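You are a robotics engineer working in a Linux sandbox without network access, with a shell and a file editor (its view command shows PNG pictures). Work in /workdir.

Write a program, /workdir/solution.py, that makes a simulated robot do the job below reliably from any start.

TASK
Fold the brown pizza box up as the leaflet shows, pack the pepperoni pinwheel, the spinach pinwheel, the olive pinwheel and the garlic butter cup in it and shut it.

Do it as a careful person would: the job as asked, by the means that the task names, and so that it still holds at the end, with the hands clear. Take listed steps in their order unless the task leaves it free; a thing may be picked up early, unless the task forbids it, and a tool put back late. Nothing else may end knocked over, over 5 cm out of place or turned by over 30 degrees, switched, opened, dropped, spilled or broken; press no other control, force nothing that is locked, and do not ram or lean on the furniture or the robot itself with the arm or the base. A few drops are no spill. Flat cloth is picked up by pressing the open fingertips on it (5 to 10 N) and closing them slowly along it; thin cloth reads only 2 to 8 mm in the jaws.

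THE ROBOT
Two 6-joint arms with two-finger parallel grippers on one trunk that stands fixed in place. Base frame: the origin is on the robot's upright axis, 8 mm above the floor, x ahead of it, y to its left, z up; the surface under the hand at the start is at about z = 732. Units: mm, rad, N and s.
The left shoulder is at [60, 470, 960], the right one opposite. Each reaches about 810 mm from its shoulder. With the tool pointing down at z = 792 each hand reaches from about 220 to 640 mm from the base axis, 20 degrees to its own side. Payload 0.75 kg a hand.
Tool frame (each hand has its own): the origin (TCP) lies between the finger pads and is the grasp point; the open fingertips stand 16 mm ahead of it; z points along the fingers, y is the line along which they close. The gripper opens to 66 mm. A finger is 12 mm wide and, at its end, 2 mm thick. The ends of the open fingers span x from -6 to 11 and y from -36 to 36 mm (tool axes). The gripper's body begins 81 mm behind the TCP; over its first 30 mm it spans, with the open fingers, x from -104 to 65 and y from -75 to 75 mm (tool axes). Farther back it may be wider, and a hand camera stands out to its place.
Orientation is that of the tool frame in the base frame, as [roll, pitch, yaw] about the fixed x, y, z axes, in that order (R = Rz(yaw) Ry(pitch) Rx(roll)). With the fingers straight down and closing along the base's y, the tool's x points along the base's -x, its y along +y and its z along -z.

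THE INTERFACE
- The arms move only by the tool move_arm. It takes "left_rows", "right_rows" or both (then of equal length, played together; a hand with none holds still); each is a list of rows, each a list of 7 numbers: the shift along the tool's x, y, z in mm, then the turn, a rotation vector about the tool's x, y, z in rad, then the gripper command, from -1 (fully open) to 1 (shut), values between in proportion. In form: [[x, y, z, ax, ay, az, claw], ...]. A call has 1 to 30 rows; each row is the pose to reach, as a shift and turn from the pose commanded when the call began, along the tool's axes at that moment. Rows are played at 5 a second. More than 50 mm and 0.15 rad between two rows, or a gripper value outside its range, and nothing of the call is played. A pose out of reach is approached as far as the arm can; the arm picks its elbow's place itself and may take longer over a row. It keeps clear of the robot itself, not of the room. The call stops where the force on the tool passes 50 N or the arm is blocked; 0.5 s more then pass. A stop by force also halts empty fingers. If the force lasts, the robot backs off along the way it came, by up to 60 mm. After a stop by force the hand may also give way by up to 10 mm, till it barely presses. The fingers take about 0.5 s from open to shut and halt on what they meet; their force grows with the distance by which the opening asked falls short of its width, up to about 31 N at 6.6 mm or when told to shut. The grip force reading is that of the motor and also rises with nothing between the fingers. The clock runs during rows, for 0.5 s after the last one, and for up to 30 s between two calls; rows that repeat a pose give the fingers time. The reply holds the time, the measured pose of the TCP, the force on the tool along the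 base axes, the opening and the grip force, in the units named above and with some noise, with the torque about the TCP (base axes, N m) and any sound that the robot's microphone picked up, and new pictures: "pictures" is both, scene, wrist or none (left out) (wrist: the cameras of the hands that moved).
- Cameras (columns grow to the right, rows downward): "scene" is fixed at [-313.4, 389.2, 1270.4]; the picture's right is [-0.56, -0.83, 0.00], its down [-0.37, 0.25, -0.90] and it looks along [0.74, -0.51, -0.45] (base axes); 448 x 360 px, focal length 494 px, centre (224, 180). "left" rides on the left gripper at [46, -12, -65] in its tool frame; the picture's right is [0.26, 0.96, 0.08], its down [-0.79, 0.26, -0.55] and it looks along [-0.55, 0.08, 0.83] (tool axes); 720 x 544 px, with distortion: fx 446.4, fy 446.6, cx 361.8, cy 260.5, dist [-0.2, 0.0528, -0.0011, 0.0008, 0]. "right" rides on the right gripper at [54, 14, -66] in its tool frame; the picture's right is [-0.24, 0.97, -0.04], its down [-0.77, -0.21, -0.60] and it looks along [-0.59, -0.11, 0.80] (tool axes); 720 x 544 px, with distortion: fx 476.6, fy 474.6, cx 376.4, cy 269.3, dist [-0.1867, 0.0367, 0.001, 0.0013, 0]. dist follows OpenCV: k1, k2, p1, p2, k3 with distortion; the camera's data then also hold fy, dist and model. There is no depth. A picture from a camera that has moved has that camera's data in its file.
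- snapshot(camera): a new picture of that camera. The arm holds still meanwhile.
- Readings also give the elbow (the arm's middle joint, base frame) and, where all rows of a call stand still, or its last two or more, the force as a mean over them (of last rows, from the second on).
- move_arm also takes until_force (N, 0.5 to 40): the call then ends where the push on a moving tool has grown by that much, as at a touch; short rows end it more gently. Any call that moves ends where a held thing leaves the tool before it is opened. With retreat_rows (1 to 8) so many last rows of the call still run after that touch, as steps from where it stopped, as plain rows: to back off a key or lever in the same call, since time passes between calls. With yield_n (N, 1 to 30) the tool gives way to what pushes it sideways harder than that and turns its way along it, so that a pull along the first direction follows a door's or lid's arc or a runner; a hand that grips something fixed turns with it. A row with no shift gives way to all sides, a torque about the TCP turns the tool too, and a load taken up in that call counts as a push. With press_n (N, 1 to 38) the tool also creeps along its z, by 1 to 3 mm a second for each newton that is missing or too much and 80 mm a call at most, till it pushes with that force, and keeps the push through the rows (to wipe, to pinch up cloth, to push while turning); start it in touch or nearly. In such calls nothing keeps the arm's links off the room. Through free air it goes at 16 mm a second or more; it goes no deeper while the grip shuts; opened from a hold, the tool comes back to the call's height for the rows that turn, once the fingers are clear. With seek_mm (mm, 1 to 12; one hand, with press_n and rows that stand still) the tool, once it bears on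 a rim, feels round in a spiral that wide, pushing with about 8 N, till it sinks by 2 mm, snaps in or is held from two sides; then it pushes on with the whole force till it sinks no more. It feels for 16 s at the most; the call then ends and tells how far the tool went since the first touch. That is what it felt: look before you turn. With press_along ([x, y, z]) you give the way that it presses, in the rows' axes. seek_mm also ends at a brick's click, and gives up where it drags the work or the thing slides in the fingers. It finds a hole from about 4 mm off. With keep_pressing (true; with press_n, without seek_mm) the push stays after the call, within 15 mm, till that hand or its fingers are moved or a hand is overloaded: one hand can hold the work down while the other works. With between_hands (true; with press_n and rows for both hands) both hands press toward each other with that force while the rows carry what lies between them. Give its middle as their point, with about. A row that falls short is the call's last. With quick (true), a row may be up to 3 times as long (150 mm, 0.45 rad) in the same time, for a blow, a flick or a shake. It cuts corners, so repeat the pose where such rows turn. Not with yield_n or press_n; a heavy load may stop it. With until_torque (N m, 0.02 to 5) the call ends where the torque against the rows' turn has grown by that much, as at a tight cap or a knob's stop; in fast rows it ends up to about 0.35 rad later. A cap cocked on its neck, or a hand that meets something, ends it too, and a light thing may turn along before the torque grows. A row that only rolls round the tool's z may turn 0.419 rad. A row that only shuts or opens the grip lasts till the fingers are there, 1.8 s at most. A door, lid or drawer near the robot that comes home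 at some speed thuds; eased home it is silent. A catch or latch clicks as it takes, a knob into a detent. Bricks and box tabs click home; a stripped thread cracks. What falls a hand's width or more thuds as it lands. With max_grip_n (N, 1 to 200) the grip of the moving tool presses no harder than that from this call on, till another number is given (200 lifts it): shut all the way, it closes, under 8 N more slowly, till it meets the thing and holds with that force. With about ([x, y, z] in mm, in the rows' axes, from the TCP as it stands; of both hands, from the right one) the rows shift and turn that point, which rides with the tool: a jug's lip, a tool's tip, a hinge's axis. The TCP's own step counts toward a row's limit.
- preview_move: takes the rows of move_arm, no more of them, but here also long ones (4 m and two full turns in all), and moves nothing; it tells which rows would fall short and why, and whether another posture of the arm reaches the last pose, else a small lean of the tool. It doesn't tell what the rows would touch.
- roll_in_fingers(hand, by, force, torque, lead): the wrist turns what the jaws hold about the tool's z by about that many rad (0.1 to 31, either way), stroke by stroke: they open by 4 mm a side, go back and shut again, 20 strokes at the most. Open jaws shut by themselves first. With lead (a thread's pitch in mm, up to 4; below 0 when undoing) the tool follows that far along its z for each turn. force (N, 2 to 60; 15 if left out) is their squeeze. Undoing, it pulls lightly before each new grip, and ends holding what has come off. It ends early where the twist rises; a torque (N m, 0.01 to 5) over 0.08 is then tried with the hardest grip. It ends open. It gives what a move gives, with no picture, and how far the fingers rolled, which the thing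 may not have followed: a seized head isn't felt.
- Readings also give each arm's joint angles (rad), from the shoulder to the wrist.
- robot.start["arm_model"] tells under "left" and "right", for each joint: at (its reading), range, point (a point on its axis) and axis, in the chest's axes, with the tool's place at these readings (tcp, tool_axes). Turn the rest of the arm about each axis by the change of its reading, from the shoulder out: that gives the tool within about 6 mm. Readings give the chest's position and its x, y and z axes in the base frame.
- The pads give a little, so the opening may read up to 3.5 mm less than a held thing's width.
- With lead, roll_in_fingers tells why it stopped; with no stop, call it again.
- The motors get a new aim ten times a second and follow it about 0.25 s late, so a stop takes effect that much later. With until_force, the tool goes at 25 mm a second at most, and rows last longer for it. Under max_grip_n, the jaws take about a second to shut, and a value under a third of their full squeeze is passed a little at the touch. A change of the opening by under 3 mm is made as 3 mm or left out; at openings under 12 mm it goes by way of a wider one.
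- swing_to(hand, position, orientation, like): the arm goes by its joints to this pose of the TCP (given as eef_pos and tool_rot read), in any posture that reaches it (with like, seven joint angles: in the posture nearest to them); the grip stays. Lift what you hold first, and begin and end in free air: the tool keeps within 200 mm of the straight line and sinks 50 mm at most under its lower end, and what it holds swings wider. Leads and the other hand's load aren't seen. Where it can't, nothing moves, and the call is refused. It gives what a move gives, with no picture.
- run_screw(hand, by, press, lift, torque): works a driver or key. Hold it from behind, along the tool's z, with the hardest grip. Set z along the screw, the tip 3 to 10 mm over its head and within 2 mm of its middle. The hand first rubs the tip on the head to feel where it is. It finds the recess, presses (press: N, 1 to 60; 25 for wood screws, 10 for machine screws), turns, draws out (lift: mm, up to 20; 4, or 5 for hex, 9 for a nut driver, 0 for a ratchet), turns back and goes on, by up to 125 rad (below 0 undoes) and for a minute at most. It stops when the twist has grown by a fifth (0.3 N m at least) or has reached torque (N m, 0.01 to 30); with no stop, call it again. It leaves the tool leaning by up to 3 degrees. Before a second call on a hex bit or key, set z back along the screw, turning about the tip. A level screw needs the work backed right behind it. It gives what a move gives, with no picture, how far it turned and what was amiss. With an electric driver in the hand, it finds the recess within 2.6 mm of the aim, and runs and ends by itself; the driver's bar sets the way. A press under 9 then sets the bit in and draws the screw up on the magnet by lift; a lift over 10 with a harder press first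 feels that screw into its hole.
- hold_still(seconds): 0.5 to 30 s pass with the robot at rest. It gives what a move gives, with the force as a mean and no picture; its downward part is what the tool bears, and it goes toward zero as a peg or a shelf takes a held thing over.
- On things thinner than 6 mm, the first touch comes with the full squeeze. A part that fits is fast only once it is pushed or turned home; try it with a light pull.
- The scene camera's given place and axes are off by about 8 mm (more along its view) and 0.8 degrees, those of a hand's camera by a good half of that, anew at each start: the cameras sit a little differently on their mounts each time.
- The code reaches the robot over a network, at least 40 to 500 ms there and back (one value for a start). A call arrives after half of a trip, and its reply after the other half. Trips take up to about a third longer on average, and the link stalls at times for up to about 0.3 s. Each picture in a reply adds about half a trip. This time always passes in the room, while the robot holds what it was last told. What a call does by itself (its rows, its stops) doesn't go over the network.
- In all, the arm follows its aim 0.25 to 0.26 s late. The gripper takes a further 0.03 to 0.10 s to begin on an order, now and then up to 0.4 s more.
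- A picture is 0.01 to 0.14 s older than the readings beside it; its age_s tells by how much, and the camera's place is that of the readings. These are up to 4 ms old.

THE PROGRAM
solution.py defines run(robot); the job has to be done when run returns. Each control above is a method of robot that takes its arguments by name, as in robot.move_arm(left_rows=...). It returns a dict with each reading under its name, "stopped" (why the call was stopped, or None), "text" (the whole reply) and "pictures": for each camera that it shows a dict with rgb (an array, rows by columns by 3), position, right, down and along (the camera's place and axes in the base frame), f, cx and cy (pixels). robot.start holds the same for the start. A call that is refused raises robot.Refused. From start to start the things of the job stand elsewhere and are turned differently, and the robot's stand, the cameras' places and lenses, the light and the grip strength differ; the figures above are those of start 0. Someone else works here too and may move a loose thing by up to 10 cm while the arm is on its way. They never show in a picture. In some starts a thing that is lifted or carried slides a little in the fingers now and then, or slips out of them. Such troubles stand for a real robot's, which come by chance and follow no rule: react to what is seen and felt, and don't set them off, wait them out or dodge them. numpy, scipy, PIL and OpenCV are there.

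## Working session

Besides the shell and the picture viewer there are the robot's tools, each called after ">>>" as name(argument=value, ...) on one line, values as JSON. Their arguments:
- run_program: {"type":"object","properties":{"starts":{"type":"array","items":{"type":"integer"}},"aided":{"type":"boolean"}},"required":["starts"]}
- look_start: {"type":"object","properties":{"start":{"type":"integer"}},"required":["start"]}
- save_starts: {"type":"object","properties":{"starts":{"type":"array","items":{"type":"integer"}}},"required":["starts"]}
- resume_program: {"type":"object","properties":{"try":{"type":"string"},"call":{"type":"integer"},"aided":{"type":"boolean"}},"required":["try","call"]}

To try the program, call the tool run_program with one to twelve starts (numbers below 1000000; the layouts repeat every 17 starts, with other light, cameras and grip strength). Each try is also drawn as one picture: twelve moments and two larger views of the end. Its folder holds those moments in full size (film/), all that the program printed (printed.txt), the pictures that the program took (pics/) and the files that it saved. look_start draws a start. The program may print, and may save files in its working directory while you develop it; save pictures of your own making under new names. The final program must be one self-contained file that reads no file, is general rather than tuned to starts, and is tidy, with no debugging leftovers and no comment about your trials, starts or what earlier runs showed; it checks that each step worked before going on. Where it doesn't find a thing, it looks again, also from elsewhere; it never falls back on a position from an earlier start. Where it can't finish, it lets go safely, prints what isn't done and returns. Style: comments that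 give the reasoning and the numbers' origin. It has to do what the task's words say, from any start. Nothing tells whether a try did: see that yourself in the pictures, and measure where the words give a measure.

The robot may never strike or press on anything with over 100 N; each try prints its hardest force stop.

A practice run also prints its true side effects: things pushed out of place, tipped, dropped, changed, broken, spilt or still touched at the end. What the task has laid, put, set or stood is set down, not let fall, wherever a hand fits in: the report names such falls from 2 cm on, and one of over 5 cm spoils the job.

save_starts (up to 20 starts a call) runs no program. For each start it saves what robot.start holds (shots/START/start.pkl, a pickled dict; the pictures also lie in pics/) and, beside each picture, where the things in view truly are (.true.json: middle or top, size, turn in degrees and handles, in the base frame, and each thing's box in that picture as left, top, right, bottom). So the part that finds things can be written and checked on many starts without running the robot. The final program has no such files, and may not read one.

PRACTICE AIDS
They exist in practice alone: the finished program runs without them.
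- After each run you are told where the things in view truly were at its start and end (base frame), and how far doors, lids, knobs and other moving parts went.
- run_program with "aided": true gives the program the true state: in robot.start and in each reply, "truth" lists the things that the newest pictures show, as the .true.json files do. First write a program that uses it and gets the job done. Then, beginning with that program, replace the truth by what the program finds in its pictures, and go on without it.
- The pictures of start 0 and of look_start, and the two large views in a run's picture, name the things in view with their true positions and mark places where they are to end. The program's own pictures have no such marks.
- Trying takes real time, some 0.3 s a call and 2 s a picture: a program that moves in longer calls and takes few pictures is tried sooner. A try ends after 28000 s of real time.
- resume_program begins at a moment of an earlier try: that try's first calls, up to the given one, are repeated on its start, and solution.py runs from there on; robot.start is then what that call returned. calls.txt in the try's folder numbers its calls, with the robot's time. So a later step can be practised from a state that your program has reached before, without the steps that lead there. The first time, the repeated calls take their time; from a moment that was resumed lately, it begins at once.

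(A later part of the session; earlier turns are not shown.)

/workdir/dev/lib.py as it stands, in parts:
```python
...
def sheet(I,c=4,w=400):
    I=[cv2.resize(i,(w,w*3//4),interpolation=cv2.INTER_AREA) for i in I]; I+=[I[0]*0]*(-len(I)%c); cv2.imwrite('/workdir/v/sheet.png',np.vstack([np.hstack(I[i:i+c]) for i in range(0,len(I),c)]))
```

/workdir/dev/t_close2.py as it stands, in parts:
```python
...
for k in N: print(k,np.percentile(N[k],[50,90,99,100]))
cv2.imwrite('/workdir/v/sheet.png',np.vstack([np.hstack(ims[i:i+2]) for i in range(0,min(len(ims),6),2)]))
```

>>> run_program(starts=[228,229,230,231,232,233,234,235])

```text
start 228: the program ran to its end; ended at 2212 s after 795 calls; force stops 0; side effects: none; picture: runs/097_start228/film.png
truly, at the start (base frame, mm): brown pizza box middle [450.0, -235.0, 743.0], turned 176.0 degrees; pepperoni pinwheel middle [432.0, 153.0, 752.0], turned 10.0 degrees; brown pizza box inside top [450.0, -237.0, 745.0], turned 176.0 degrees; spinach pinwheel middle [550.0, 144.0, 752.0], turned 178.0 degrees; olive pinwheel middle [624.0, 138.0, 752.0], turned 91.0 degrees; garlic butter cup middle [331.0, 94.0, 752.0], turned -84.0 degrees; brown pizza box right side middle [333.0, -227.0, 743.0], turned to 0.0 degrees (shut 90.0, open 0.0); brown pizza box right front ear middle [342.0, -105.0, 743.0], turned to -0.0 degrees (shut 90.0, open 0.0); brown pizza box front wall middle [459.0, -113.0, 743.0], turned to -0.0 degrees (shut 90.0, open 0.0); brown pizza box wall top middle [461.0, -85.0, 743.0], turned to -0.0 degrees (shut 90.0, open 0.0); brown pizza box right back ear middle [325.0, -348.0, 743.0], turned to 0.0 degrees (shut 90.0, open 0.0); brown pizza box inner wall middle [463.0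, -56.0, 743.0], turned to 0.0 degrees (shut 90.0, open 0.0); brown pizza box back wall middle [441.0, -357.0, 743.0], turned to -0.0 degrees (shut 90.0, open 0.0); brown pizza box left side middle [567.0, -244.0, 743.0], turned to 0.0 degrees (shut 90.0, open 0.0); brown pizza box left front ear middle [576.0, -122.0, 743.0], turned to -0.0 degrees (shut 90.0, open 0.0); brown pizza box left back ear middle [558.0, -365.0, 743.0], turned to 0.0 degrees (shut 90.0, open 0.0)
truly, at the end (base frame, mm): brown pizza box wall top middle [385.0, 160.0, 795.0], turned to 89.2 degrees (shut 90.0, open 0.0); brown pizza box front wall middle [385.0, 163.0, 769.0], turned to 89.4 degrees (shut 90.0, open 0.0); brown pizza box inner wall middle [385.0, 156.0, 769.0], turned to 90.0 degrees (shut 90.0, open 0.0); brown pizza box lid flap middle [385.0, 152.0, 767.0], turned to 88.1 degrees (shut 90.0, open 0.0); brown pizza box lid middle [385.0, 61.0, 791.0], turned to 92.1 degrees (shut 90.0, open 0.0); brown pizza box right side middle [293.0, 66.0, 769.0], turned to 89.5 degrees (shut 90.0, open 0.0); brown pizza box right lid wing middle [298.0, 64.0, 771.0], turned to 90.2 degrees (shut 90.0, open 0.0); brown pizza box left lid wing middle [472.0, 64.0, 771.0], turned to 89.7 degrees (shut 90.0, open 0.0); brown pizza box left side middle [477.0, 67.0, 769.0], turned to 89.5 degrees (shut 90.0, open 0.0); brown pizza box back wall middle [386.0, -30.0, 769.0], turned to 90.0 degrees (shut 90.0, open 0.0); pizza box leaflet middle [762.0, -312.0, 875.0], turned -92.0 degrees
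truly, parts that move: brown pizza box right side turns from 90 (shut) to 0 (open) degrees: 0 at the start, 0 to 145.6 on the way, 89.5 at the end; brown pizza box right front ear turns from 90 (shut) to 0 (open) degrees: -0 at the start, -26 to 148.8 on the way, 89.6 at the end; brown pizza box front wall turns from 90 (shut) to 0 (open) degrees: -0 at the start, -0 to 90.6 on the way, 89.4 at the end; brown pizza box wall top turns from 90 (shut) to 0 (open) degrees: -0 at the start, -0.1 to 97.3 on the way, 89.2 at the end; brown pizza box right back ear turns from 90 (shut) to 0 (open) degrees: 0 at the start, -26 to 161.3 on the way, 89.8 at the end; brown pizza box inner wall turns from 90 (shut) to 0 (open) degrees: 0 at the start, -0.1 to 122 on the way, 90 at the end; brown pizza box back wall turns from 90 (shut) to 0 (open) degrees: -0 at the start, -0.8 to 90.6 on the way, 90 at the end; brown pizza box left side turns from 90 (shut) to 0 (open) degrees: 0 at the start, 0 to 142.3 on the way, 89.5 at the end
The box is folded, packed and shut.

start 229: the program ran to its end; ended at 1996 s after 749 calls; force stops 0; side effects: none; picture: runs/097_start229/film.png
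truly, at the start (base frame, mm): brown pizza box middle [376.0, -156.0, 745.0], turned 169.0 degrees; pepperoni pinwheel middle [294.0, 85.0, 752.0], turned 6.0 degrees; brown pizza box inside top [375.0, -157.0, 746.0], turned 169.0 degrees; spinach pinwheel middle [510.0, 116.0, 752.0], turned -74.0 degrees; olive pinwheel middle [587.0, 186.0, 752.0], turned 147.0 degrees; garlic butter cup middle [421.0, 72.0, 754.0], turned 77.0 degrees; brown pizza box left side middle [491.0, -178.0, 745.0], turned to 0.0 degrees (shut 90.0, open 0.0); brown pizza box back wall middle [352.0, -276.0, 745.0], turned to -0.0 degrees (shut 90.0, open 0.0); brown pizza box right side middle [261.0, -133.0, 745.0], turned to 0.0 degrees (shut 90.0, open 0.0); brown pizza box front wall middle [399.0, -36.0, 745.0], turned to -0.0 degrees (shut 90.0, open 0.0); brown pizza box left back ear middle [467.0, -298.0, 745.0], turned to 0.0 degrees (shut 90.0, open 0.0); brown pizza box wall top middle [405.0, -7.0, 745.0], turned to -0.0 degrees (shut 90.0, open 0.0); brown pizza box left front ear middle [514.0, -58.0, 745.0], turned to -0.0 degrees (shut 90.0, open 0.0); brown pizza box right front ear middle [285.0, -13.0, 745.0], turned to -0.0 degrees (shut 90.0, open 0.0); brown pizza box inner wall middle [410.0, 20.0, 745.0], turned to 0.0 degrees (shut 90.0, open 0.0); brown pizza box lid middle [329.0, -390.0, 745.0], turned to 0.0 degrees (shut 90.0, open 0.0)
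truly, at the end (base frame, mm): brown pizza box middle [387.0, 67.0, 745.0], turned 180.0 degrees; brown pizza box wall top middle [387.0, 161.0, 796.0], turned to 89.2 degrees (shut 90.0, open 0.0); brown pizza box front wall middle [387.0, 164.0, 770.0], turned to 89.4 degrees (shut 90.0, open 0.0); brown pizza box lid flap middle [387.0, 153.0, 768.0], turned to 87.3 degrees (shut 90.0, open 0.0); brown pizza box lid middle [387.0, 62.0, 792.0], turned to 92.8 degrees (shut 90.0, open 0.0); brown pizza box right side middle [295.0, 68.0, 770.0], turned to 89.6 degrees (shut 90.0, open 0.0); brown pizza box right lid wing middle [300.0, 65.0, 772.0], turned to 90.1 degrees (shut 90.0, open 0.0); brown pizza box left lid wing middle [474.0, 64.0, 772.0], turned to 90.0 degrees (shut 90.0, open 0.0); brown pizza box left side middle [479.0, 67.0, 770.0], turned to 89.6 degrees (shut 90.0, open 0.0); pizza box leaflet middle [673.0, -249.0, 876.0], turned -98.0 degrees; brown pizza box back wall middle [387.0, -30.0, 770.0], turned to 89.3 degrees (shut 90.0, open 0.0)
truly, parts that move: brown pizza box left side turns from 90 (shut) to 0 (open) degrees: 0 at the start, 0 to 141.1 on the way, 89.6 at the end; brown pizza box back wall turns from 90 (shut) to 0 (open) degrees: -0 at the start, -0.1 to 90.7 on the way, 89.3 at the end; brown pizza box right side turns from 90 (shut) to 0 (open) degrees: 0 at the start, 0 to 143.7 on the way, 89.6 at the end; brown pizza box front wall turns from 90 (shut) to 0 (open) degrees: -0 at the start, -0 to 91.4 on the way, 89.4 at the end; brown pizza box left back ear turns from 90 (shut) to 0 (open) degrees: 0 at the start, -13.5 to 159.5 on the way, 92.2 at the end; brown pizza box wall top turns from 90 (shut) to 0 (open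) degrees: -0 at the start, -0.2 to 96.6 on the way, 89.2 at the end; brown pizza box left front ear turns from 90 (shut) to 0 (open) degrees: -0 at the start, -13.5 to 148.7 on the way, 89.6 at the end; brown pizza box right front ear turns from 90 (shut) to 0 (open) degrees: -0 at the start, -21.3 to 148 on the way, 89.6 at the end
The box is folded, packed and shut.

start 230: the program ran to its end; ended at 2031 s after 766 calls; force stops 0; side effects: none; picture: runs/097_start230/film.png
truly, at the start (base frame, mm): brown pizza box middle [334.0, -162.0, 737.0], turned 173.0 degrees; pepperoni pinwheel middle [374.0, 196.0, 746.0], turned 135.0 degrees; brown pizza box inside top [334.0, -164.0, 738.0], turned 173.0 degrees; spinach pinwheel middle [471.0, 130.0, 746.0], turned 127.0 degrees; olive pinwheel middle [370.0, 91.0, 746.0], turned -8.0 degrees; garlic butter cup middle [543.0, 130.0, 745.0], turned 93.0 degrees; brown pizza box front wall middle [349.0, -41.0, 737.0], turned to -0.0 degrees (shut 90.0, open 0.0); brown pizza box right side middle [218.0, -147.0, 737.0], turned to -0.0 degrees (shut 90.0, open 0.0); brown pizza box wall top middle [353.0, -12.0, 737.0], turned to -0.0 degrees (shut 90.0, open 0.0); brown pizza box left side middle [450.0, -177.0, 737.0], turned to 0.0 degrees (shut 90.0, open 0.0); brown pizza box inner wall middle [357.0, 16.0, 737.0], turned to 0.0 degrees (shut 90.0, open 0.0); brown pizza box left front ear middle [466.0, -55.0, 737.0], turned to -0.0 degrees (shut 90.0, open 0.0); brown pizza box back wall middle [318.0, -283.0, 737.0], turned to -0.0 degrees (shut 90.0, open 0.0); brown pizza box right back ear middle [202.0, -268.0, 737.0], turned to 0.0 degrees (shut 90.0, open 0.0); brown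 pizza box left back ear middle [434.0, -298.0, 737.0], turned to 0.0 degrees (shut 90.0, open 0.0); brown pizza box lid middle [303.0, -399.0, 737.0], turned to 0.0 degrees (shut 90.0, open 0.0)
truly, at the end (base frame, mm): brown pizza box middle [385.0, 61.0, 737.0], turned 179.0 degrees; brown pizza box wall top middle [387.0, 154.0, 788.0], turned to 91.1 degrees (shut 90.0, open 0.0); brown pizza box front wall middle [387.0, 158.0, 762.0], turned to 89.4 degrees (shut 90.0, open 0.0); brown pizza box inner wall middle [387.0, 151.0, 763.0], turned to 88.1 degrees (shut 90.0, open 0.0); brown pizza box lid flap middle [387.0, 147.0, 760.0], turned to 86.8 degrees (shut 90.0, open 0.0); brown pizza box lid middle [385.0, 55.0, 784.0], turned to 93.2 degrees (shut 90.0, open 0.0); brown pizza box right side middle [293.0, 63.0, 762.0], turned to 89.6 degrees (shut 90.0, open 0.0); brown pizza box right lid wing middle [298.0, 59.0, 764.0], turned to 89.9 degrees (shut 90.0, open 0.0); brown pizza box left side middle [476.0, 59.0, 762.0], turned to 89.6 degrees (shut 90.0, open 0.0); brown pizza box left lid wing middle [472.0, 56.0, 764.0], turned to 88.8 degrees (shut 90.0, open 0.0); brown pizza box back wall middle [383.0, -36.0, 762.0], turned to 88.9 degrees (shut 90.0, open 0.0); pizza box leaflet middle [715.0, -250.0, 868.0], turned -76.0 degrees
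truly, parts that move: brown pizza box front wall turns from 90 (shut) to 0 (open) degrees: -0 at the start, -0 to 90.6 on the way, 89.4 at the end; brown pizza box right side turns from 90 (shut) to 0 (open) degrees: -0 at the start, -0 to 144.8 on the way, 89.6 at the end; brown pizza box wall top turns from 90 (shut) to 0 (open) degrees: -0 at the start, -0.2 to 97.4 on the way, 91.1 at the end; brown pizza box left side turns from 90 (shut) to 0 (open) degrees: 0 at the start, 0 to 144.3 on the way, 89.6 at the end; brown pizza box inner wall turns from 90 (shut) to 0 (open) degrees: 0 at the start, -0.2 to 110.1 on the way, 88.1 at the end; brown pizza box left front ear turns from 90 (shut) to 0 (open) degrees: -0 at the start, -22.4 to 146.8 on the way, 89.6 at the end; brown pizza box back wall turns from 90 (shut) to 0 (open) degrees: -0 at the start, -0 to 90.6 on the way, 88.9 at the end; brown pizza box right back ear turns from 90 (shut) to 0 (open) degrees: 0 at the start, -24.2 to 159.1 on the way, 92.4 at the end
The box is folded, packed and shut.

start 231: the program ran to its end; ended at 1933 s after 720 calls; force stops 0; side effects: none; picture: runs/097_start231/film.png
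truly, at the start (base frame, mm): brown pizza box middle [384.0, -146.0, 743.0], turned -177.0 degrees; pepperoni pinwheel middle [394.0, 125.0, 751.0], turned -59.0 degrees; brown pizza box inside top [384.0, -148.0, 744.0], turned -177.0 degrees; spinach pinwheel middle [289.0, 244.0, 751.0], turned -138.0 degrees; olive pinwheel middle [523.0, 200.0, 751.0], turned 175.0 degrees; garlic butter cup middle [566.0, 50.0, 752.0], turned 0.0 degrees; brown pizza box front wall middle [378.0, -24.0, 743.0], turned to -0.0 degrees (shut 90.0, open 0.0); brown pizza box right side middle [267.0, -152.0, 743.0], turned to 0.0 degrees (shut 90.0, open 0.0); brown pizza box right front ear middle [261.0, -29.0, 743.0], turned to -0.0 degrees (shut 90.0, open 0.0); brown pizza box wall top middle [377.0, 5.0, 743.0], turned to -0.0 degrees (shut 90.0, open 0.0); brown pizza box inner wall middle [376.0, 33.0, 743.0], turned to 0.0 degrees (shut 90.0, open 0.0); brown pizza box left side middle [501.0, -141.0, 743.0], turned to 0.0 degrees (shut 90.0, open 0.0); brown pizza box back wall middle [390.0, -268.0, 743.0], turned to -0.0 degrees (shut 90.0, open 0.0); brown pizza box left front ear middle [495.0, -18.0, 743.0], turned to -0.0 degrees (shut 90.0, open 0.0); brown pizza box right back ear middle [273.0, -273.0, 743.0], turned to 0.0 degrees (shut 90.0, open 0.0); brown pizza box left back ear middle [507.0, -262.0, 743.0], turned to 0.0 degrees (shut 90.0, open 0.0)
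truly, at the end (base frame, mm): brown pizza box middle [378.0, 65.0, 743.0], turned -179.0 degrees; brown pizza box wall top middle [376.0, 158.0, 794.0], turned to 91.3 degrees (shut 90.0, open 0.0); brown pizza box front wall middle [376.0, 161.0, 768.0], turned to 89.4 degrees (shut 90.0, open 0.0); brown pizza box lid flap middle [376.0, 150.0, 777.0], turned to 88.4 degrees (shut 90.0, open 0.0); brown pizza box inner wall middle [376.0, 154.0, 769.0], turned to 87.9 degrees (shut 90.0, open 0.0); brown pizza box lid middle [378.0, 57.0, 796.0], turned to 91.0 degrees (shut 90.0, open 0.0); brown pizza box right lid wing middle [291.0, 60.0, 776.0], turned to 91.2 degrees (shut 90.0, open 0.0); brown pizza box right side middle [286.0, 63.0, 768.0], turned to 89.6 degrees (shut 90.0, open 0.0); brown pizza box left lid wing middle [463.0, 63.0, 776.0], turned to 95.7 degrees (shut 90.0, open 0.0); brown pizza box left side middle [470.0, 66.0, 768.0], turned to 89.7 degrees (shut 90.0, open 0.0); brown pizza box back wall middle [380.0, -33.0, 768.0], turned to 87.6 degrees (shut 90.0, open 0.0); pizza box leaflet middle [716.0, -218.0, 874.0], turned -87.0 degrees
truly, parts that move: brown pizza box front wall turns from 90 (shut) to 0 (open) degrees: -0 at the start, -0 to 92.1 on the way, 89.4 at the end; brown pizza box right side turns from 90 (shut) to 0 (open) degrees: 0 at the start, 0 to 142.8 on the way, 89.6 at the end; brown pizza box right front ear turns from 90 (shut) to 0 (open) degrees: -0 at the start, -18.8 to 147.8 on the way, 89.6 at the end; brown pizza box wall top turns from 90 (shut) to 0 (open) degrees: -0 at the start, -0 to 97.5 on the way, 91.3 at the end; brown pizza box inner wall turns from 90 (shut) to 0 (open) degrees: 0 at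 the start, 0 to 113.4 on the way, 87.9 at the end; brown pizza box left side turns from 90 (shut) to 0 (open) degrees: 0 at the start, 0 to 137.8 on the way, 89.7 at the end; brown pizza box back wall turns from 90 (shut) to 0 (open) degrees: -0 at the start, -0 to 90.7 on the way, 87.6 at the end; brown pizza box left front ear turns from 90 (shut) to 0 (open) degrees: -0 at the start, -6.7 to 150.4 on the way, 89.6 at the end
The box is folded, packed and shut.

start 232: the program ran to its end; ended at 1981 s after 764 calls; force stops 0; side effects: none; picture: runs/097_start232/film.png
truly, at the start (base frame, mm): brown pizza box middle [291.0, -163.0, 732.0], turned -179.0 degrees; pepperoni pinwheel middle [449.0, 191.0, 740.0], turned 29.0 degrees; brown pizza box inside top [292.0, -164.0, 733.0], turned -179.0 degrees; spinach pinwheel middle [525.0, 41.0, 740.0], turned -83.0 degrees; olive pinwheel middle [384.0, 157.0, 740.0], turned -150.0 degrees; garlic butter cup middle [243.0, 131.0, 741.0], turned -52.0 degrees; brown pizza box left side middle [409.0, -161.0, 732.0], turned to 0.0 degrees (shut 90.0, open 0.0); brown pizza box front wall middle [290.0, -40.0, 732.0], turned to -0.0 degrees (shut 90.0, open 0.0); brown pizza box inner wall middle [290.0, 17.0, 732.0], turned to 0.0 degrees (shut 90.0, open 0.0); brown pizza box left front ear middle [407.0, -39.0, 732.0], turned to -0.0 degrees (shut 90.0, open 0.0); brown pizza box wall top middle [290.0, -11.0, 732.0], turned to -0.0 degrees (shut 90.0, open 0.0); brown pizza box back wall middle [293.0, -285.0, 732.0], turned to -0.0 degrees (shut 90.0, open 0.0); brown pizza box left back ear middle [410.0, -283.0, 732.0], turned to 0.0 degrees (shut 90.0, open 0.0); pizza box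 leaflet middle [611.0, -264.0, 863.0], turned -87.0 degrees; brown pizza box lid middle [294.0, -402.0, 732.0], turned to 0.0 degrees (shut 90.0, open 0.0); brown pizza box left lid wing middle [401.0, -404.0, 732.0], turned to 0.0 degrees (shut 90.0, open 0.0)
truly, at the end (base frame, mm): brown pizza box middle [389.0, 71.0, 732.0], turned 180.0 degrees; brown pizza box wall top middle [390.0, 165.0, 783.0], turned to 91.2 degrees (shut 90.0, open 0.0); brown pizza box front wall middle [390.0, 168.0, 758.0], turned to 89.4 degrees (shut 90.0, open 0.0); brown pizza box inner wall middle [390.0, 161.0, 758.0], turned to 88.0 degrees (shut 90.0, open 0.0); brown pizza box lid flap middle [390.0, 157.0, 755.0], turned to 87.3 degrees (shut 90.0, open 0.0); brown pizza box lid middle [389.0, 66.0, 780.0], turned to 92.8 degrees (shut 90.0, open 0.0); pizza box leaflet middle [641.0, -259.0, 863.0], turned -89.0 degrees; brown pizza box right side middle [298.0, 72.0, 758.0], turned to 89.6 degrees (shut 90.0, open 0.0); brown pizza box right lid wing middle [302.0, 69.0, 759.0], turned to 88.8 degrees (shut 90.0, open 0.0); brown pizza box left lid wing middle [476.0, 68.0, 759.0], turned to 90.6 degrees (shut 90.0, open 0.0); brown pizza box left side middle [481.0, 71.0, 758.0], turned to 89.6 degrees (shut 90.0, open 0.0); brown pizza box back wall middle [388.0, -26.0, 758.0], turned to 89.3 degrees (shut 90.0, open 0.0)
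truly, parts that move: brown pizza box left side turns from 90 (shut) to 0 (open) degrees: 0 at the start, 0 to 146.8 on the way, 89.6 at the end; brown pizza box front wall turns from 90 (shut) to 0 (open) degrees: -0 at the start, -0 to 90.9 on the way, 89.4 at the end; brown pizza box inner wall turns from 90 (shut) to 0 (open) degrees: 0 at the start, -0.2 to 108.7 on the way, 88 at the end; brown pizza box left front ear turns from 90 (shut) to 0 (open) degrees: -0 at the start, -27.9 to 147.4 on the way, 89.6 at the end; brown pizza box wall top turns from 90 (shut) to 0 (open) degrees: -0 at the start, -0.2 to 98.2 on the way, 91.2 at the end; brown pizza box back wall turns from 90 (shut) to 0 (open) degrees: -0 at the start, -0.1 to 90.6 on the way, 89.3 at the end; brown pizza box left back ear turns from 90 (shut) to 0 (open) degrees: 0 at the start, -27.9 to 158.3 on the way, 92 at the end; brown pizza box lid turns from 90 (shut) to 0 (open) degrees: 0 at the start, -3.1 to 92.8 on the way, 92.8 at the end
The box is folded, packed and shut.

start 233: the program ran to its end; ended at 2012 s after 793 calls; force stops 0; side effects: none; picture: runs/097_start233/film.png
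truly, at the start (base frame, mm): brown pizza box middle [317.0, -238.0, 732.0], turned -179.0 degrees; pepperoni pinwheel middle [260.0, 156.0, 740.0], turned 62.0 degrees; brown pizza box inside top [318.0, -240.0, 733.0], turned -179.0 degrees; spinach pinwheel middle [506.0, -52.0, 740.0], turned 142.0 degrees; olive pinwheel middle [354.0, 139.0, 740.0], turned 163.0 degrees; garlic butter cup middle [500.0, 40.0, 740.0], turned 139.0 degrees; brown pizza box left side middle [435.0, -235.0, 732.0], turned to 0.0 degrees (shut 90.0, open 0.0); brown pizza box front wall middle [314.0, -116.0, 732.0], turned to -0.0 degrees (shut 90.0, open 0.0); brown pizza box left front ear middle [431.0, -113.0, 732.0], turned to -0.0 degrees (shut 90.0, open 0.0); brown pizza box wall top middle [314.0, -87.0, 732.0], turned to -0.0 degrees (shut 90.0, open 0.0); brown pizza box back wall middle [321.0, -361.0, 732.0], turned to -0.0 degrees (shut 90.0, open 0.0); brown pizza box left back ear middle [438.0, -357.0, 732.0], turned to 0.0 degrees (shut 90.0, open 0.0); brown pizza box inner wall middle [313.0, -59.0, 732.0], turned to 0.0 degrees (shut 90.0, open 0.0); brown pizza box right back ear middle [204.0, -363.0, 732.0], turned to 0.0 degrees (shut 90.0, open 0.0); brown pizza box lid middle [324.0, -478.0, 732.0], turned to 0.0 degrees (shut 90.0, open 0.0); pizza box leaflet middle [694.0, -206.0, 863.0], turned -86.0 degrees
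truly, at the end (base frame, mm): brown pizza box middle [384.0, 71.0, 732.0], turned -180.0 degrees; brown pizza box wall top middle [384.0, 165.0, 783.0], turned to 91.4 degrees (shut 90.0, open 0.0); brown pizza box front wall middle [384.0, 168.0, 757.0], turned to 89.4 degrees (shut 90.0, open 0.0); brown pizza box inner wall middle [384.0, 161.0, 757.0], turned to 87.8 degrees (shut 90.0, open 0.0); brown pizza box lid flap middle [384.0, 156.0, 760.0], turned to 87.0 degrees (shut 90.0, open 0.0); brown pizza box lid middle [384.0, 64.0, 782.0], turned to 92.8 degrees (shut 90.0, open 0.0); brown pizza box right side middle [293.0, 71.0, 757.0], turned to 89.6 degrees (shut 90.0, open 0.0); brown pizza box right lid wing middle [297.0, 67.0, 762.0], turned to 88.1 degrees (shut 90.0, open 0.0); brown pizza box left lid wing middle [472.0, 68.0, 762.0], turned to 88.2 degrees (shut 90.0, open 0.0); brown pizza box left side middle [476.0, 71.0, 757.0], turned to 89.6 degrees (shut 90.0, open 0.0); brown pizza box back wall middle [385.0, -27.0, 757.0], turned to 87.8 degrees (shut 90.0, open 0.0); pizza box leaflet middle [694.0, -206.0, 863.0], turned -86.0 degrees
truly, parts that move: brown pizza box left side turns from 90 (shut) to 0 (open) degrees: 0 at the start, 0 to 144.5 on the way, 89.6 at the end; brown pizza box front wall turns from 90 (shut) to 0 (open) degrees: -0 at the start, -0 to 90.6 on the way, 89.4 at the end; brown pizza box left front ear turns from 90 (shut) to 0 (open) degrees: -0 at the start, -23.2 to 147.4 on the way, 89.6 at the end; brown pizza box wall top turns from 90 (shut) to 0 (open) degrees: -0 at the start, -0.1 to 97.8 on the way, 91.4 at the end; brown pizza box back wall turns from 90 (shut) to 0 (open) degrees: -0 at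 the start, -0.1 to 90.6 on the way, 87.8 at the end; brown pizza box left back ear turns from 90 (shut) to 0 (open) degrees: 0 at the start, -23.1 to 157.3 on the way, 91.3 at the end; brown pizza box inner wall turns from 90 (shut) to 0 (open) degrees: 0 at the start, -0.1 to 108.8 on the way, 87.8 at the end; brown pizza box right back ear turns from 90 (shut) to 0 (open) degrees: 0 at the start, -23 to 160.1 on the way, 91.3 at the end
The box is folded, packed and shut.

start 234: the program ran to its end; ended at 2116 s after 729 calls; force stops 0; side effects: none; picture: runs/097_start234/film.png
truly, at the start (base frame, mm): brown pizza box middle [363.0, -160.0, 741.0], turned 168.0 degrees; pepperoni pinwheel middle [622.0, 97.0, 750.0], turned -43.0 degrees; brown pizza box inside top [363.0, -161.0, 743.0], turned 168.0 degrees; spinach pinwheel middle [399.0, 116.0, 750.0], turned -44.0 degrees; olive pinwheel middle [508.0, 143.0, 750.0], turned 52.0 degrees; garlic butter cup middle [587.0, 10.0, 750.0], turned 171.0 degrees; brown pizza box left side middle [478.0, -183.0, 741.0], turned to 0.0 degrees (shut 90.0, open 0.0); brown pizza box left back ear middle [453.0, -303.0, 741.0], turned to 0.0 degrees (shut 90.0, open 0.0); brown pizza box back wall middle [339.0, -280.0, 741.0], turned to -0.0 degrees (shut 90.0, open 0.0); brown pizza box inner wall middle [399.0, 16.0, 741.0], turned to 0.0 degrees (shut 90.0, open 0.0); brown pizza box left front ear middle [503.0, -63.0, 741.0], turned to -0.0 degrees (shut 90.0, open 0.0); brown pizza box front wall middle [388.0, -40.0, 741.0], turned to -0.0 degrees (shut 90.0, open 0.0); brown pizza box right front ear middle [273.0, -16.0, 741.0], turned to -0.0 degrees (shut 90.0, open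 0.0); brown pizza box wall top middle [394.0, -12.0, 741.0], turned to -0.0 degrees (shut 90.0, open 0.0); brown pizza box right side middle [248.0, -136.0, 741.0], turned to 0.0 degrees (shut 90.0, open 0.0); brown pizza box right back ear middle [224.0, -256.0, 741.0], turned to 0.0 degrees (shut 90.0, open 0.0)
truly, at the end (base frame, mm): brown pizza box middle [377.0, 61.0, 741.0], turned -180.0 degrees; brown pizza box wall top middle [377.0, 155.0, 792.0], turned to 92.4 degrees (shut 90.0, open 0.0); brown pizza box front wall middle [377.0, 158.0, 767.0], turned to 89.5 degrees (shut 90.0, open 0.0); brown pizza box inner wall middle [377.0, 151.0, 767.0], turned to 86.8 degrees (shut 90.0, open 0.0); brown pizza box lid flap middle [377.0, 147.0, 765.0], turned to 86.9 degrees (shut 90.0, open 0.0); brown pizza box lid middle [377.0, 55.0, 789.0], turned to 93.1 degrees (shut 90.0, open 0.0); brown pizza box right side middle [285.0, 61.0, 767.0], turned to 89.6 degrees (shut 90.0, open 0.0); brown pizza box right lid wing middle [290.0, 58.0, 769.0], turned to 90.1 degrees (shut 90.0, open 0.0); brown pizza box back wall middle [377.0, -36.0, 767.0], turned to 88.9 degrees (shut 90.0, open 0.0); brown pizza box left lid wing middle [463.0, 58.0, 769.0], turned to 93.0 degrees (shut 90.0, open 0.0); brown pizza box left side middle [469.0, 61.0, 767.0], turned to 89.6 degrees (shut 90.0, open 0.0); pizza box leaflet middle [706.0, -319.0, 872.0], turned -101.0 degrees
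truly, parts that move: brown pizza box left side turns from 90 (shut) to 0 (open) degrees: 0 at the start, 0 to 145.1 on the way, 89.6 at the end; brown pizza box left back ear turns from 90 (shut) to 0 (open) degrees: 0 at the start, -24.7 to 158.1 on the way, 91.1 at the end; brown pizza box back wall turns from 90 (shut) to 0 (open) degrees: -0 at the start, -0 to 90.6 on the way, 88.9 at the end; brown pizza box inner wall turns from 90 (shut) to 0 (open) degrees: 0 at the start, -0.1 to 108.7 on the way, 86.8 at the end; brown pizza box left front ear turns from 90 (shut) to 0 (open) degrees: -0 at the start, -24.8 to 145.6 on the way, 89.6 at the end; brown pizza box front wall turns from 90 (shut) to 0 (open) degrees: -0 at the start, -0 to 90.5 on the way, 89.5 at the end; brown pizza box right front ear turns from 90 (shut) to 0 (open) degrees: -0 at the start, -25.5 to 148.5 on the way, 89.6 at the end; brown pizza box wall top turns from 90 (shut) to 0 (open) degrees: -0 at the start, -0.1 to 98.5 on the way, 92.4 at the end
The box is folded, packed and shut.

start 235: the program ran to its end; ended at 2200 s after 745 calls; force stops 0; side effects: none; picture: runs/097_start235/film.png
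truly, at the start (base frame, mm): brown pizza box middle [431.0, -347.0, 746.0], turned -179.0 degrees; pepperoni pinwheel middle [553.0, -27.0, 754.0], turned 121.0 degrees; brown pizza box inside top [431.0, -349.0, 747.0], turned -179.0 degrees; spinach pinwheel middle [377.0, -7.0, 754.0], turned 100.0 degrees; olive pinwheel middle [568.0, -145.0, 754.0], turned -20.0 degrees; garlic butter cup middle [299.0, -93.0, 756.0], turned 71.0 degrees; brown pizza box back wall middle [433.0, -469.0, 746.0], turned to -0.0 degrees (shut 90.0, open 0.0); brown pizza box right back ear middle [316.0, -471.0, 746.0], turned to 0.0 degrees (shut 90.0, open 0.0); brown pizza box right side middle [314.0, -349.0, 746.0], turned to 0.0 degrees (shut 90.0, open 0.0); brown pizza box left back ear middle [550.0, -466.0, 746.0], turned to 0.0 degrees (shut 90.0, open 0.0); brown pizza box left side middle [548.0, -344.0, 746.0], turned to 0.0 degrees (shut 90.0, open 0.0); brown pizza box lid middle [436.0, -586.0, 746.0], turned to 0.0 degrees (shut 90.0, open 0.0); pizza box leaflet middle [677.0, -409.0, 877.0], turned -87.0 degrees; brown pizza box front wall middle [428.0, -225.0, 746.0], turned to -0.0 degrees (shut 90.0, open 0.0); brown pizza box right lid wing middle [329.0, -592.0, 746.0], turned to 0.0 degrees (shut 90.0, open 0.0); brown pizza box right front ear middle [311.0, -227.0, 746.0], turned to -0.0 degrees (shut 90.0, open 0.0)
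truly, at the end (base frame, mm): brown pizza box middle [382.0, 67.0, 746.0], turned -179.0 degrees; pepperoni pinwheel middle [349.0, 93.0, 757.0], turned 98.0 degrees; brown pizza box wall top middle [381.0, 161.0, 797.0], turned to 93.9 degrees (shut 90.0, open 0.0); brown pizza box front wall middle [381.0, 164.0, 772.0], turned to 89.5 degrees (shut 90.0, open 0.0); brown pizza box lid flap middle [381.0, 152.0, 782.0], turned to 88.7 degrees (shut 90.0, open 0.0); brown pizza box inner wall middle [381.0, 157.0, 771.0], turned to 85.3 degrees (shut 90.0, open 0.0); brown pizza box lid middle [382.0, 60.0, 800.0], turned to 90.6 degrees (shut 90.0, open 0.0); brown pizza box right lid wing middle [294.0, 63.0, 780.0], turned to 88.0 degrees (shut 90.0, open 0.0); brown pizza box right side middle [290.0, 66.0, 772.0], turned to 89.7 degrees (shut 90.0, open 0.0); brown pizza box left lid wing middle [468.0, 65.0, 780.0], turned to 92.1 degrees (shut 90.0, open 0.0); brown pizza box left side middle [473.0, 68.0, 772.0], turned to 89.7 degrees (shut 90.0, open 0.0); brown pizza box back wall middle [383.0, -31.0, 772.0], turned to 87.4 degrees (shut 90.0, open 0.0); pizza box leaflet middle [677.0, -409.0, 877.0], turned -87.0 degrees
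truly, parts that move: brown pizza box back wall turns from 90 (shut) to 0 (open) degrees: -0 at the start, -0.1 to 90.7 on the way, 87.4 at the end; brown pizza box right back ear turns from 90 (shut) to 0 (open) degrees: 0 at the start, -10.2 to 163.2 on the way, 90 at the end; brown pizza box right side turns from 90 (shut) to 0 (open) degrees: 0 at the start, 0 to 139.5 on the way, 89.7 at the end; brown pizza box left back ear turns from 90 (shut) to 0 (open) degrees: 0 at the start, -11.9 to 157.9 on the way, 90.2 at the end; brown pizza box left side turns from 90 (shut) to 0 (open) degrees: 0 at the start, 0 to 140.3 on the way, 89.7 at the end; brown pizza box lid turns from 90 (shut) to 0 (open) degrees: 0 at the start, -0.9 to 91.4 on the way, 90.6 at the end; brown pizza box front wall turns from 90 (shut) to 0 (open) degrees: -0 at the start, -0 to 92.8 on the way, 89.5 at the end; brown pizza box right lid wing turns from 90 (shut) to 0 (open) degrees: 0 at the start, 0 to 147.8 on the way, 88 at the end
The box is folded, packed and shut.
```

```bash
cd /workdir; cat > ends <<'E'
#!/usr/bin/env python3
"""./ends run : for each start the last view of the packed box and the last film frame -> v/sheet.png"""
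import sys,glob,cv2,numpy as np
ims=[]
for d in sorted(glob.glob(f'/workdir/runs/{sys.argv[1]}*')):
    L=sorted(glob.glob(d+'/pics/*_left.png'),key=lambda f:int(f.split('/')[-1].split('_')[0]))
    a=cv2.resize(cv2.imread(L[-2])[60:500,130:600],(290,270),interpolation=cv2.INTER_AREA)
    f=cv2.imread(sorted(g for g in glob.glob(d+'/film/*.png'))[-1]); h,w=f.shape[:2]
    b=cv2.resize(f,(336,270),interpolation=cv2.INTER_AREA); im=np.hstack([a,b]); cv2.putText(im,d[-3:],(3,16),0,.6,(0,255,255),2); ims.append(im)
if len(ims)%2: ims.append(0*ims[0])
cv2.imwrite('/workdir/v/sheet.png',np.vstack([np.hstack(ims[i:i+2]) for i in range(0,len(ims),2)]))
E
chmod +x ends; ls runs/097_start235/film; ./ends 097
```

```text
00_0s.png
01_61s.png
02_122s.png
03_202s.png
04_332s.png
05_526s.png
06_738s.png
07_965s.png
08_1192s.png
09_1472s.png
10_1812s.png
11_2200s.png
```

View /workdir/v/sheet.png

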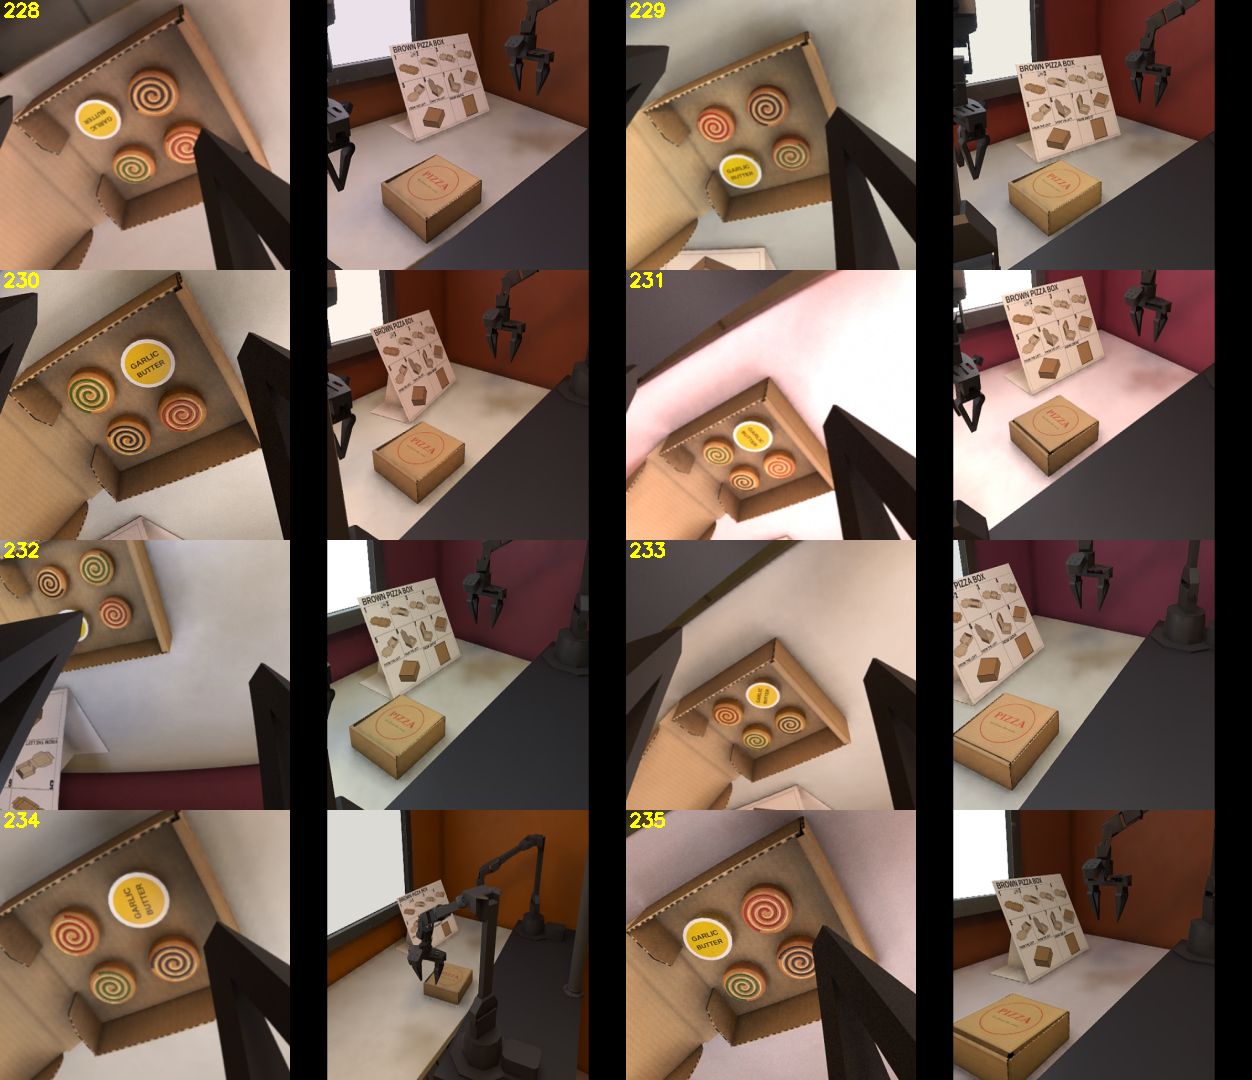

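```bash
cd /workdir && md5sum solution.py && cat src/*.py | md5sum
```

```text
b1626e6c52d76dce449f1c1fff8996e1  solution.py
b1626e6c52d76dce449f1c1fff8996e1  -
```

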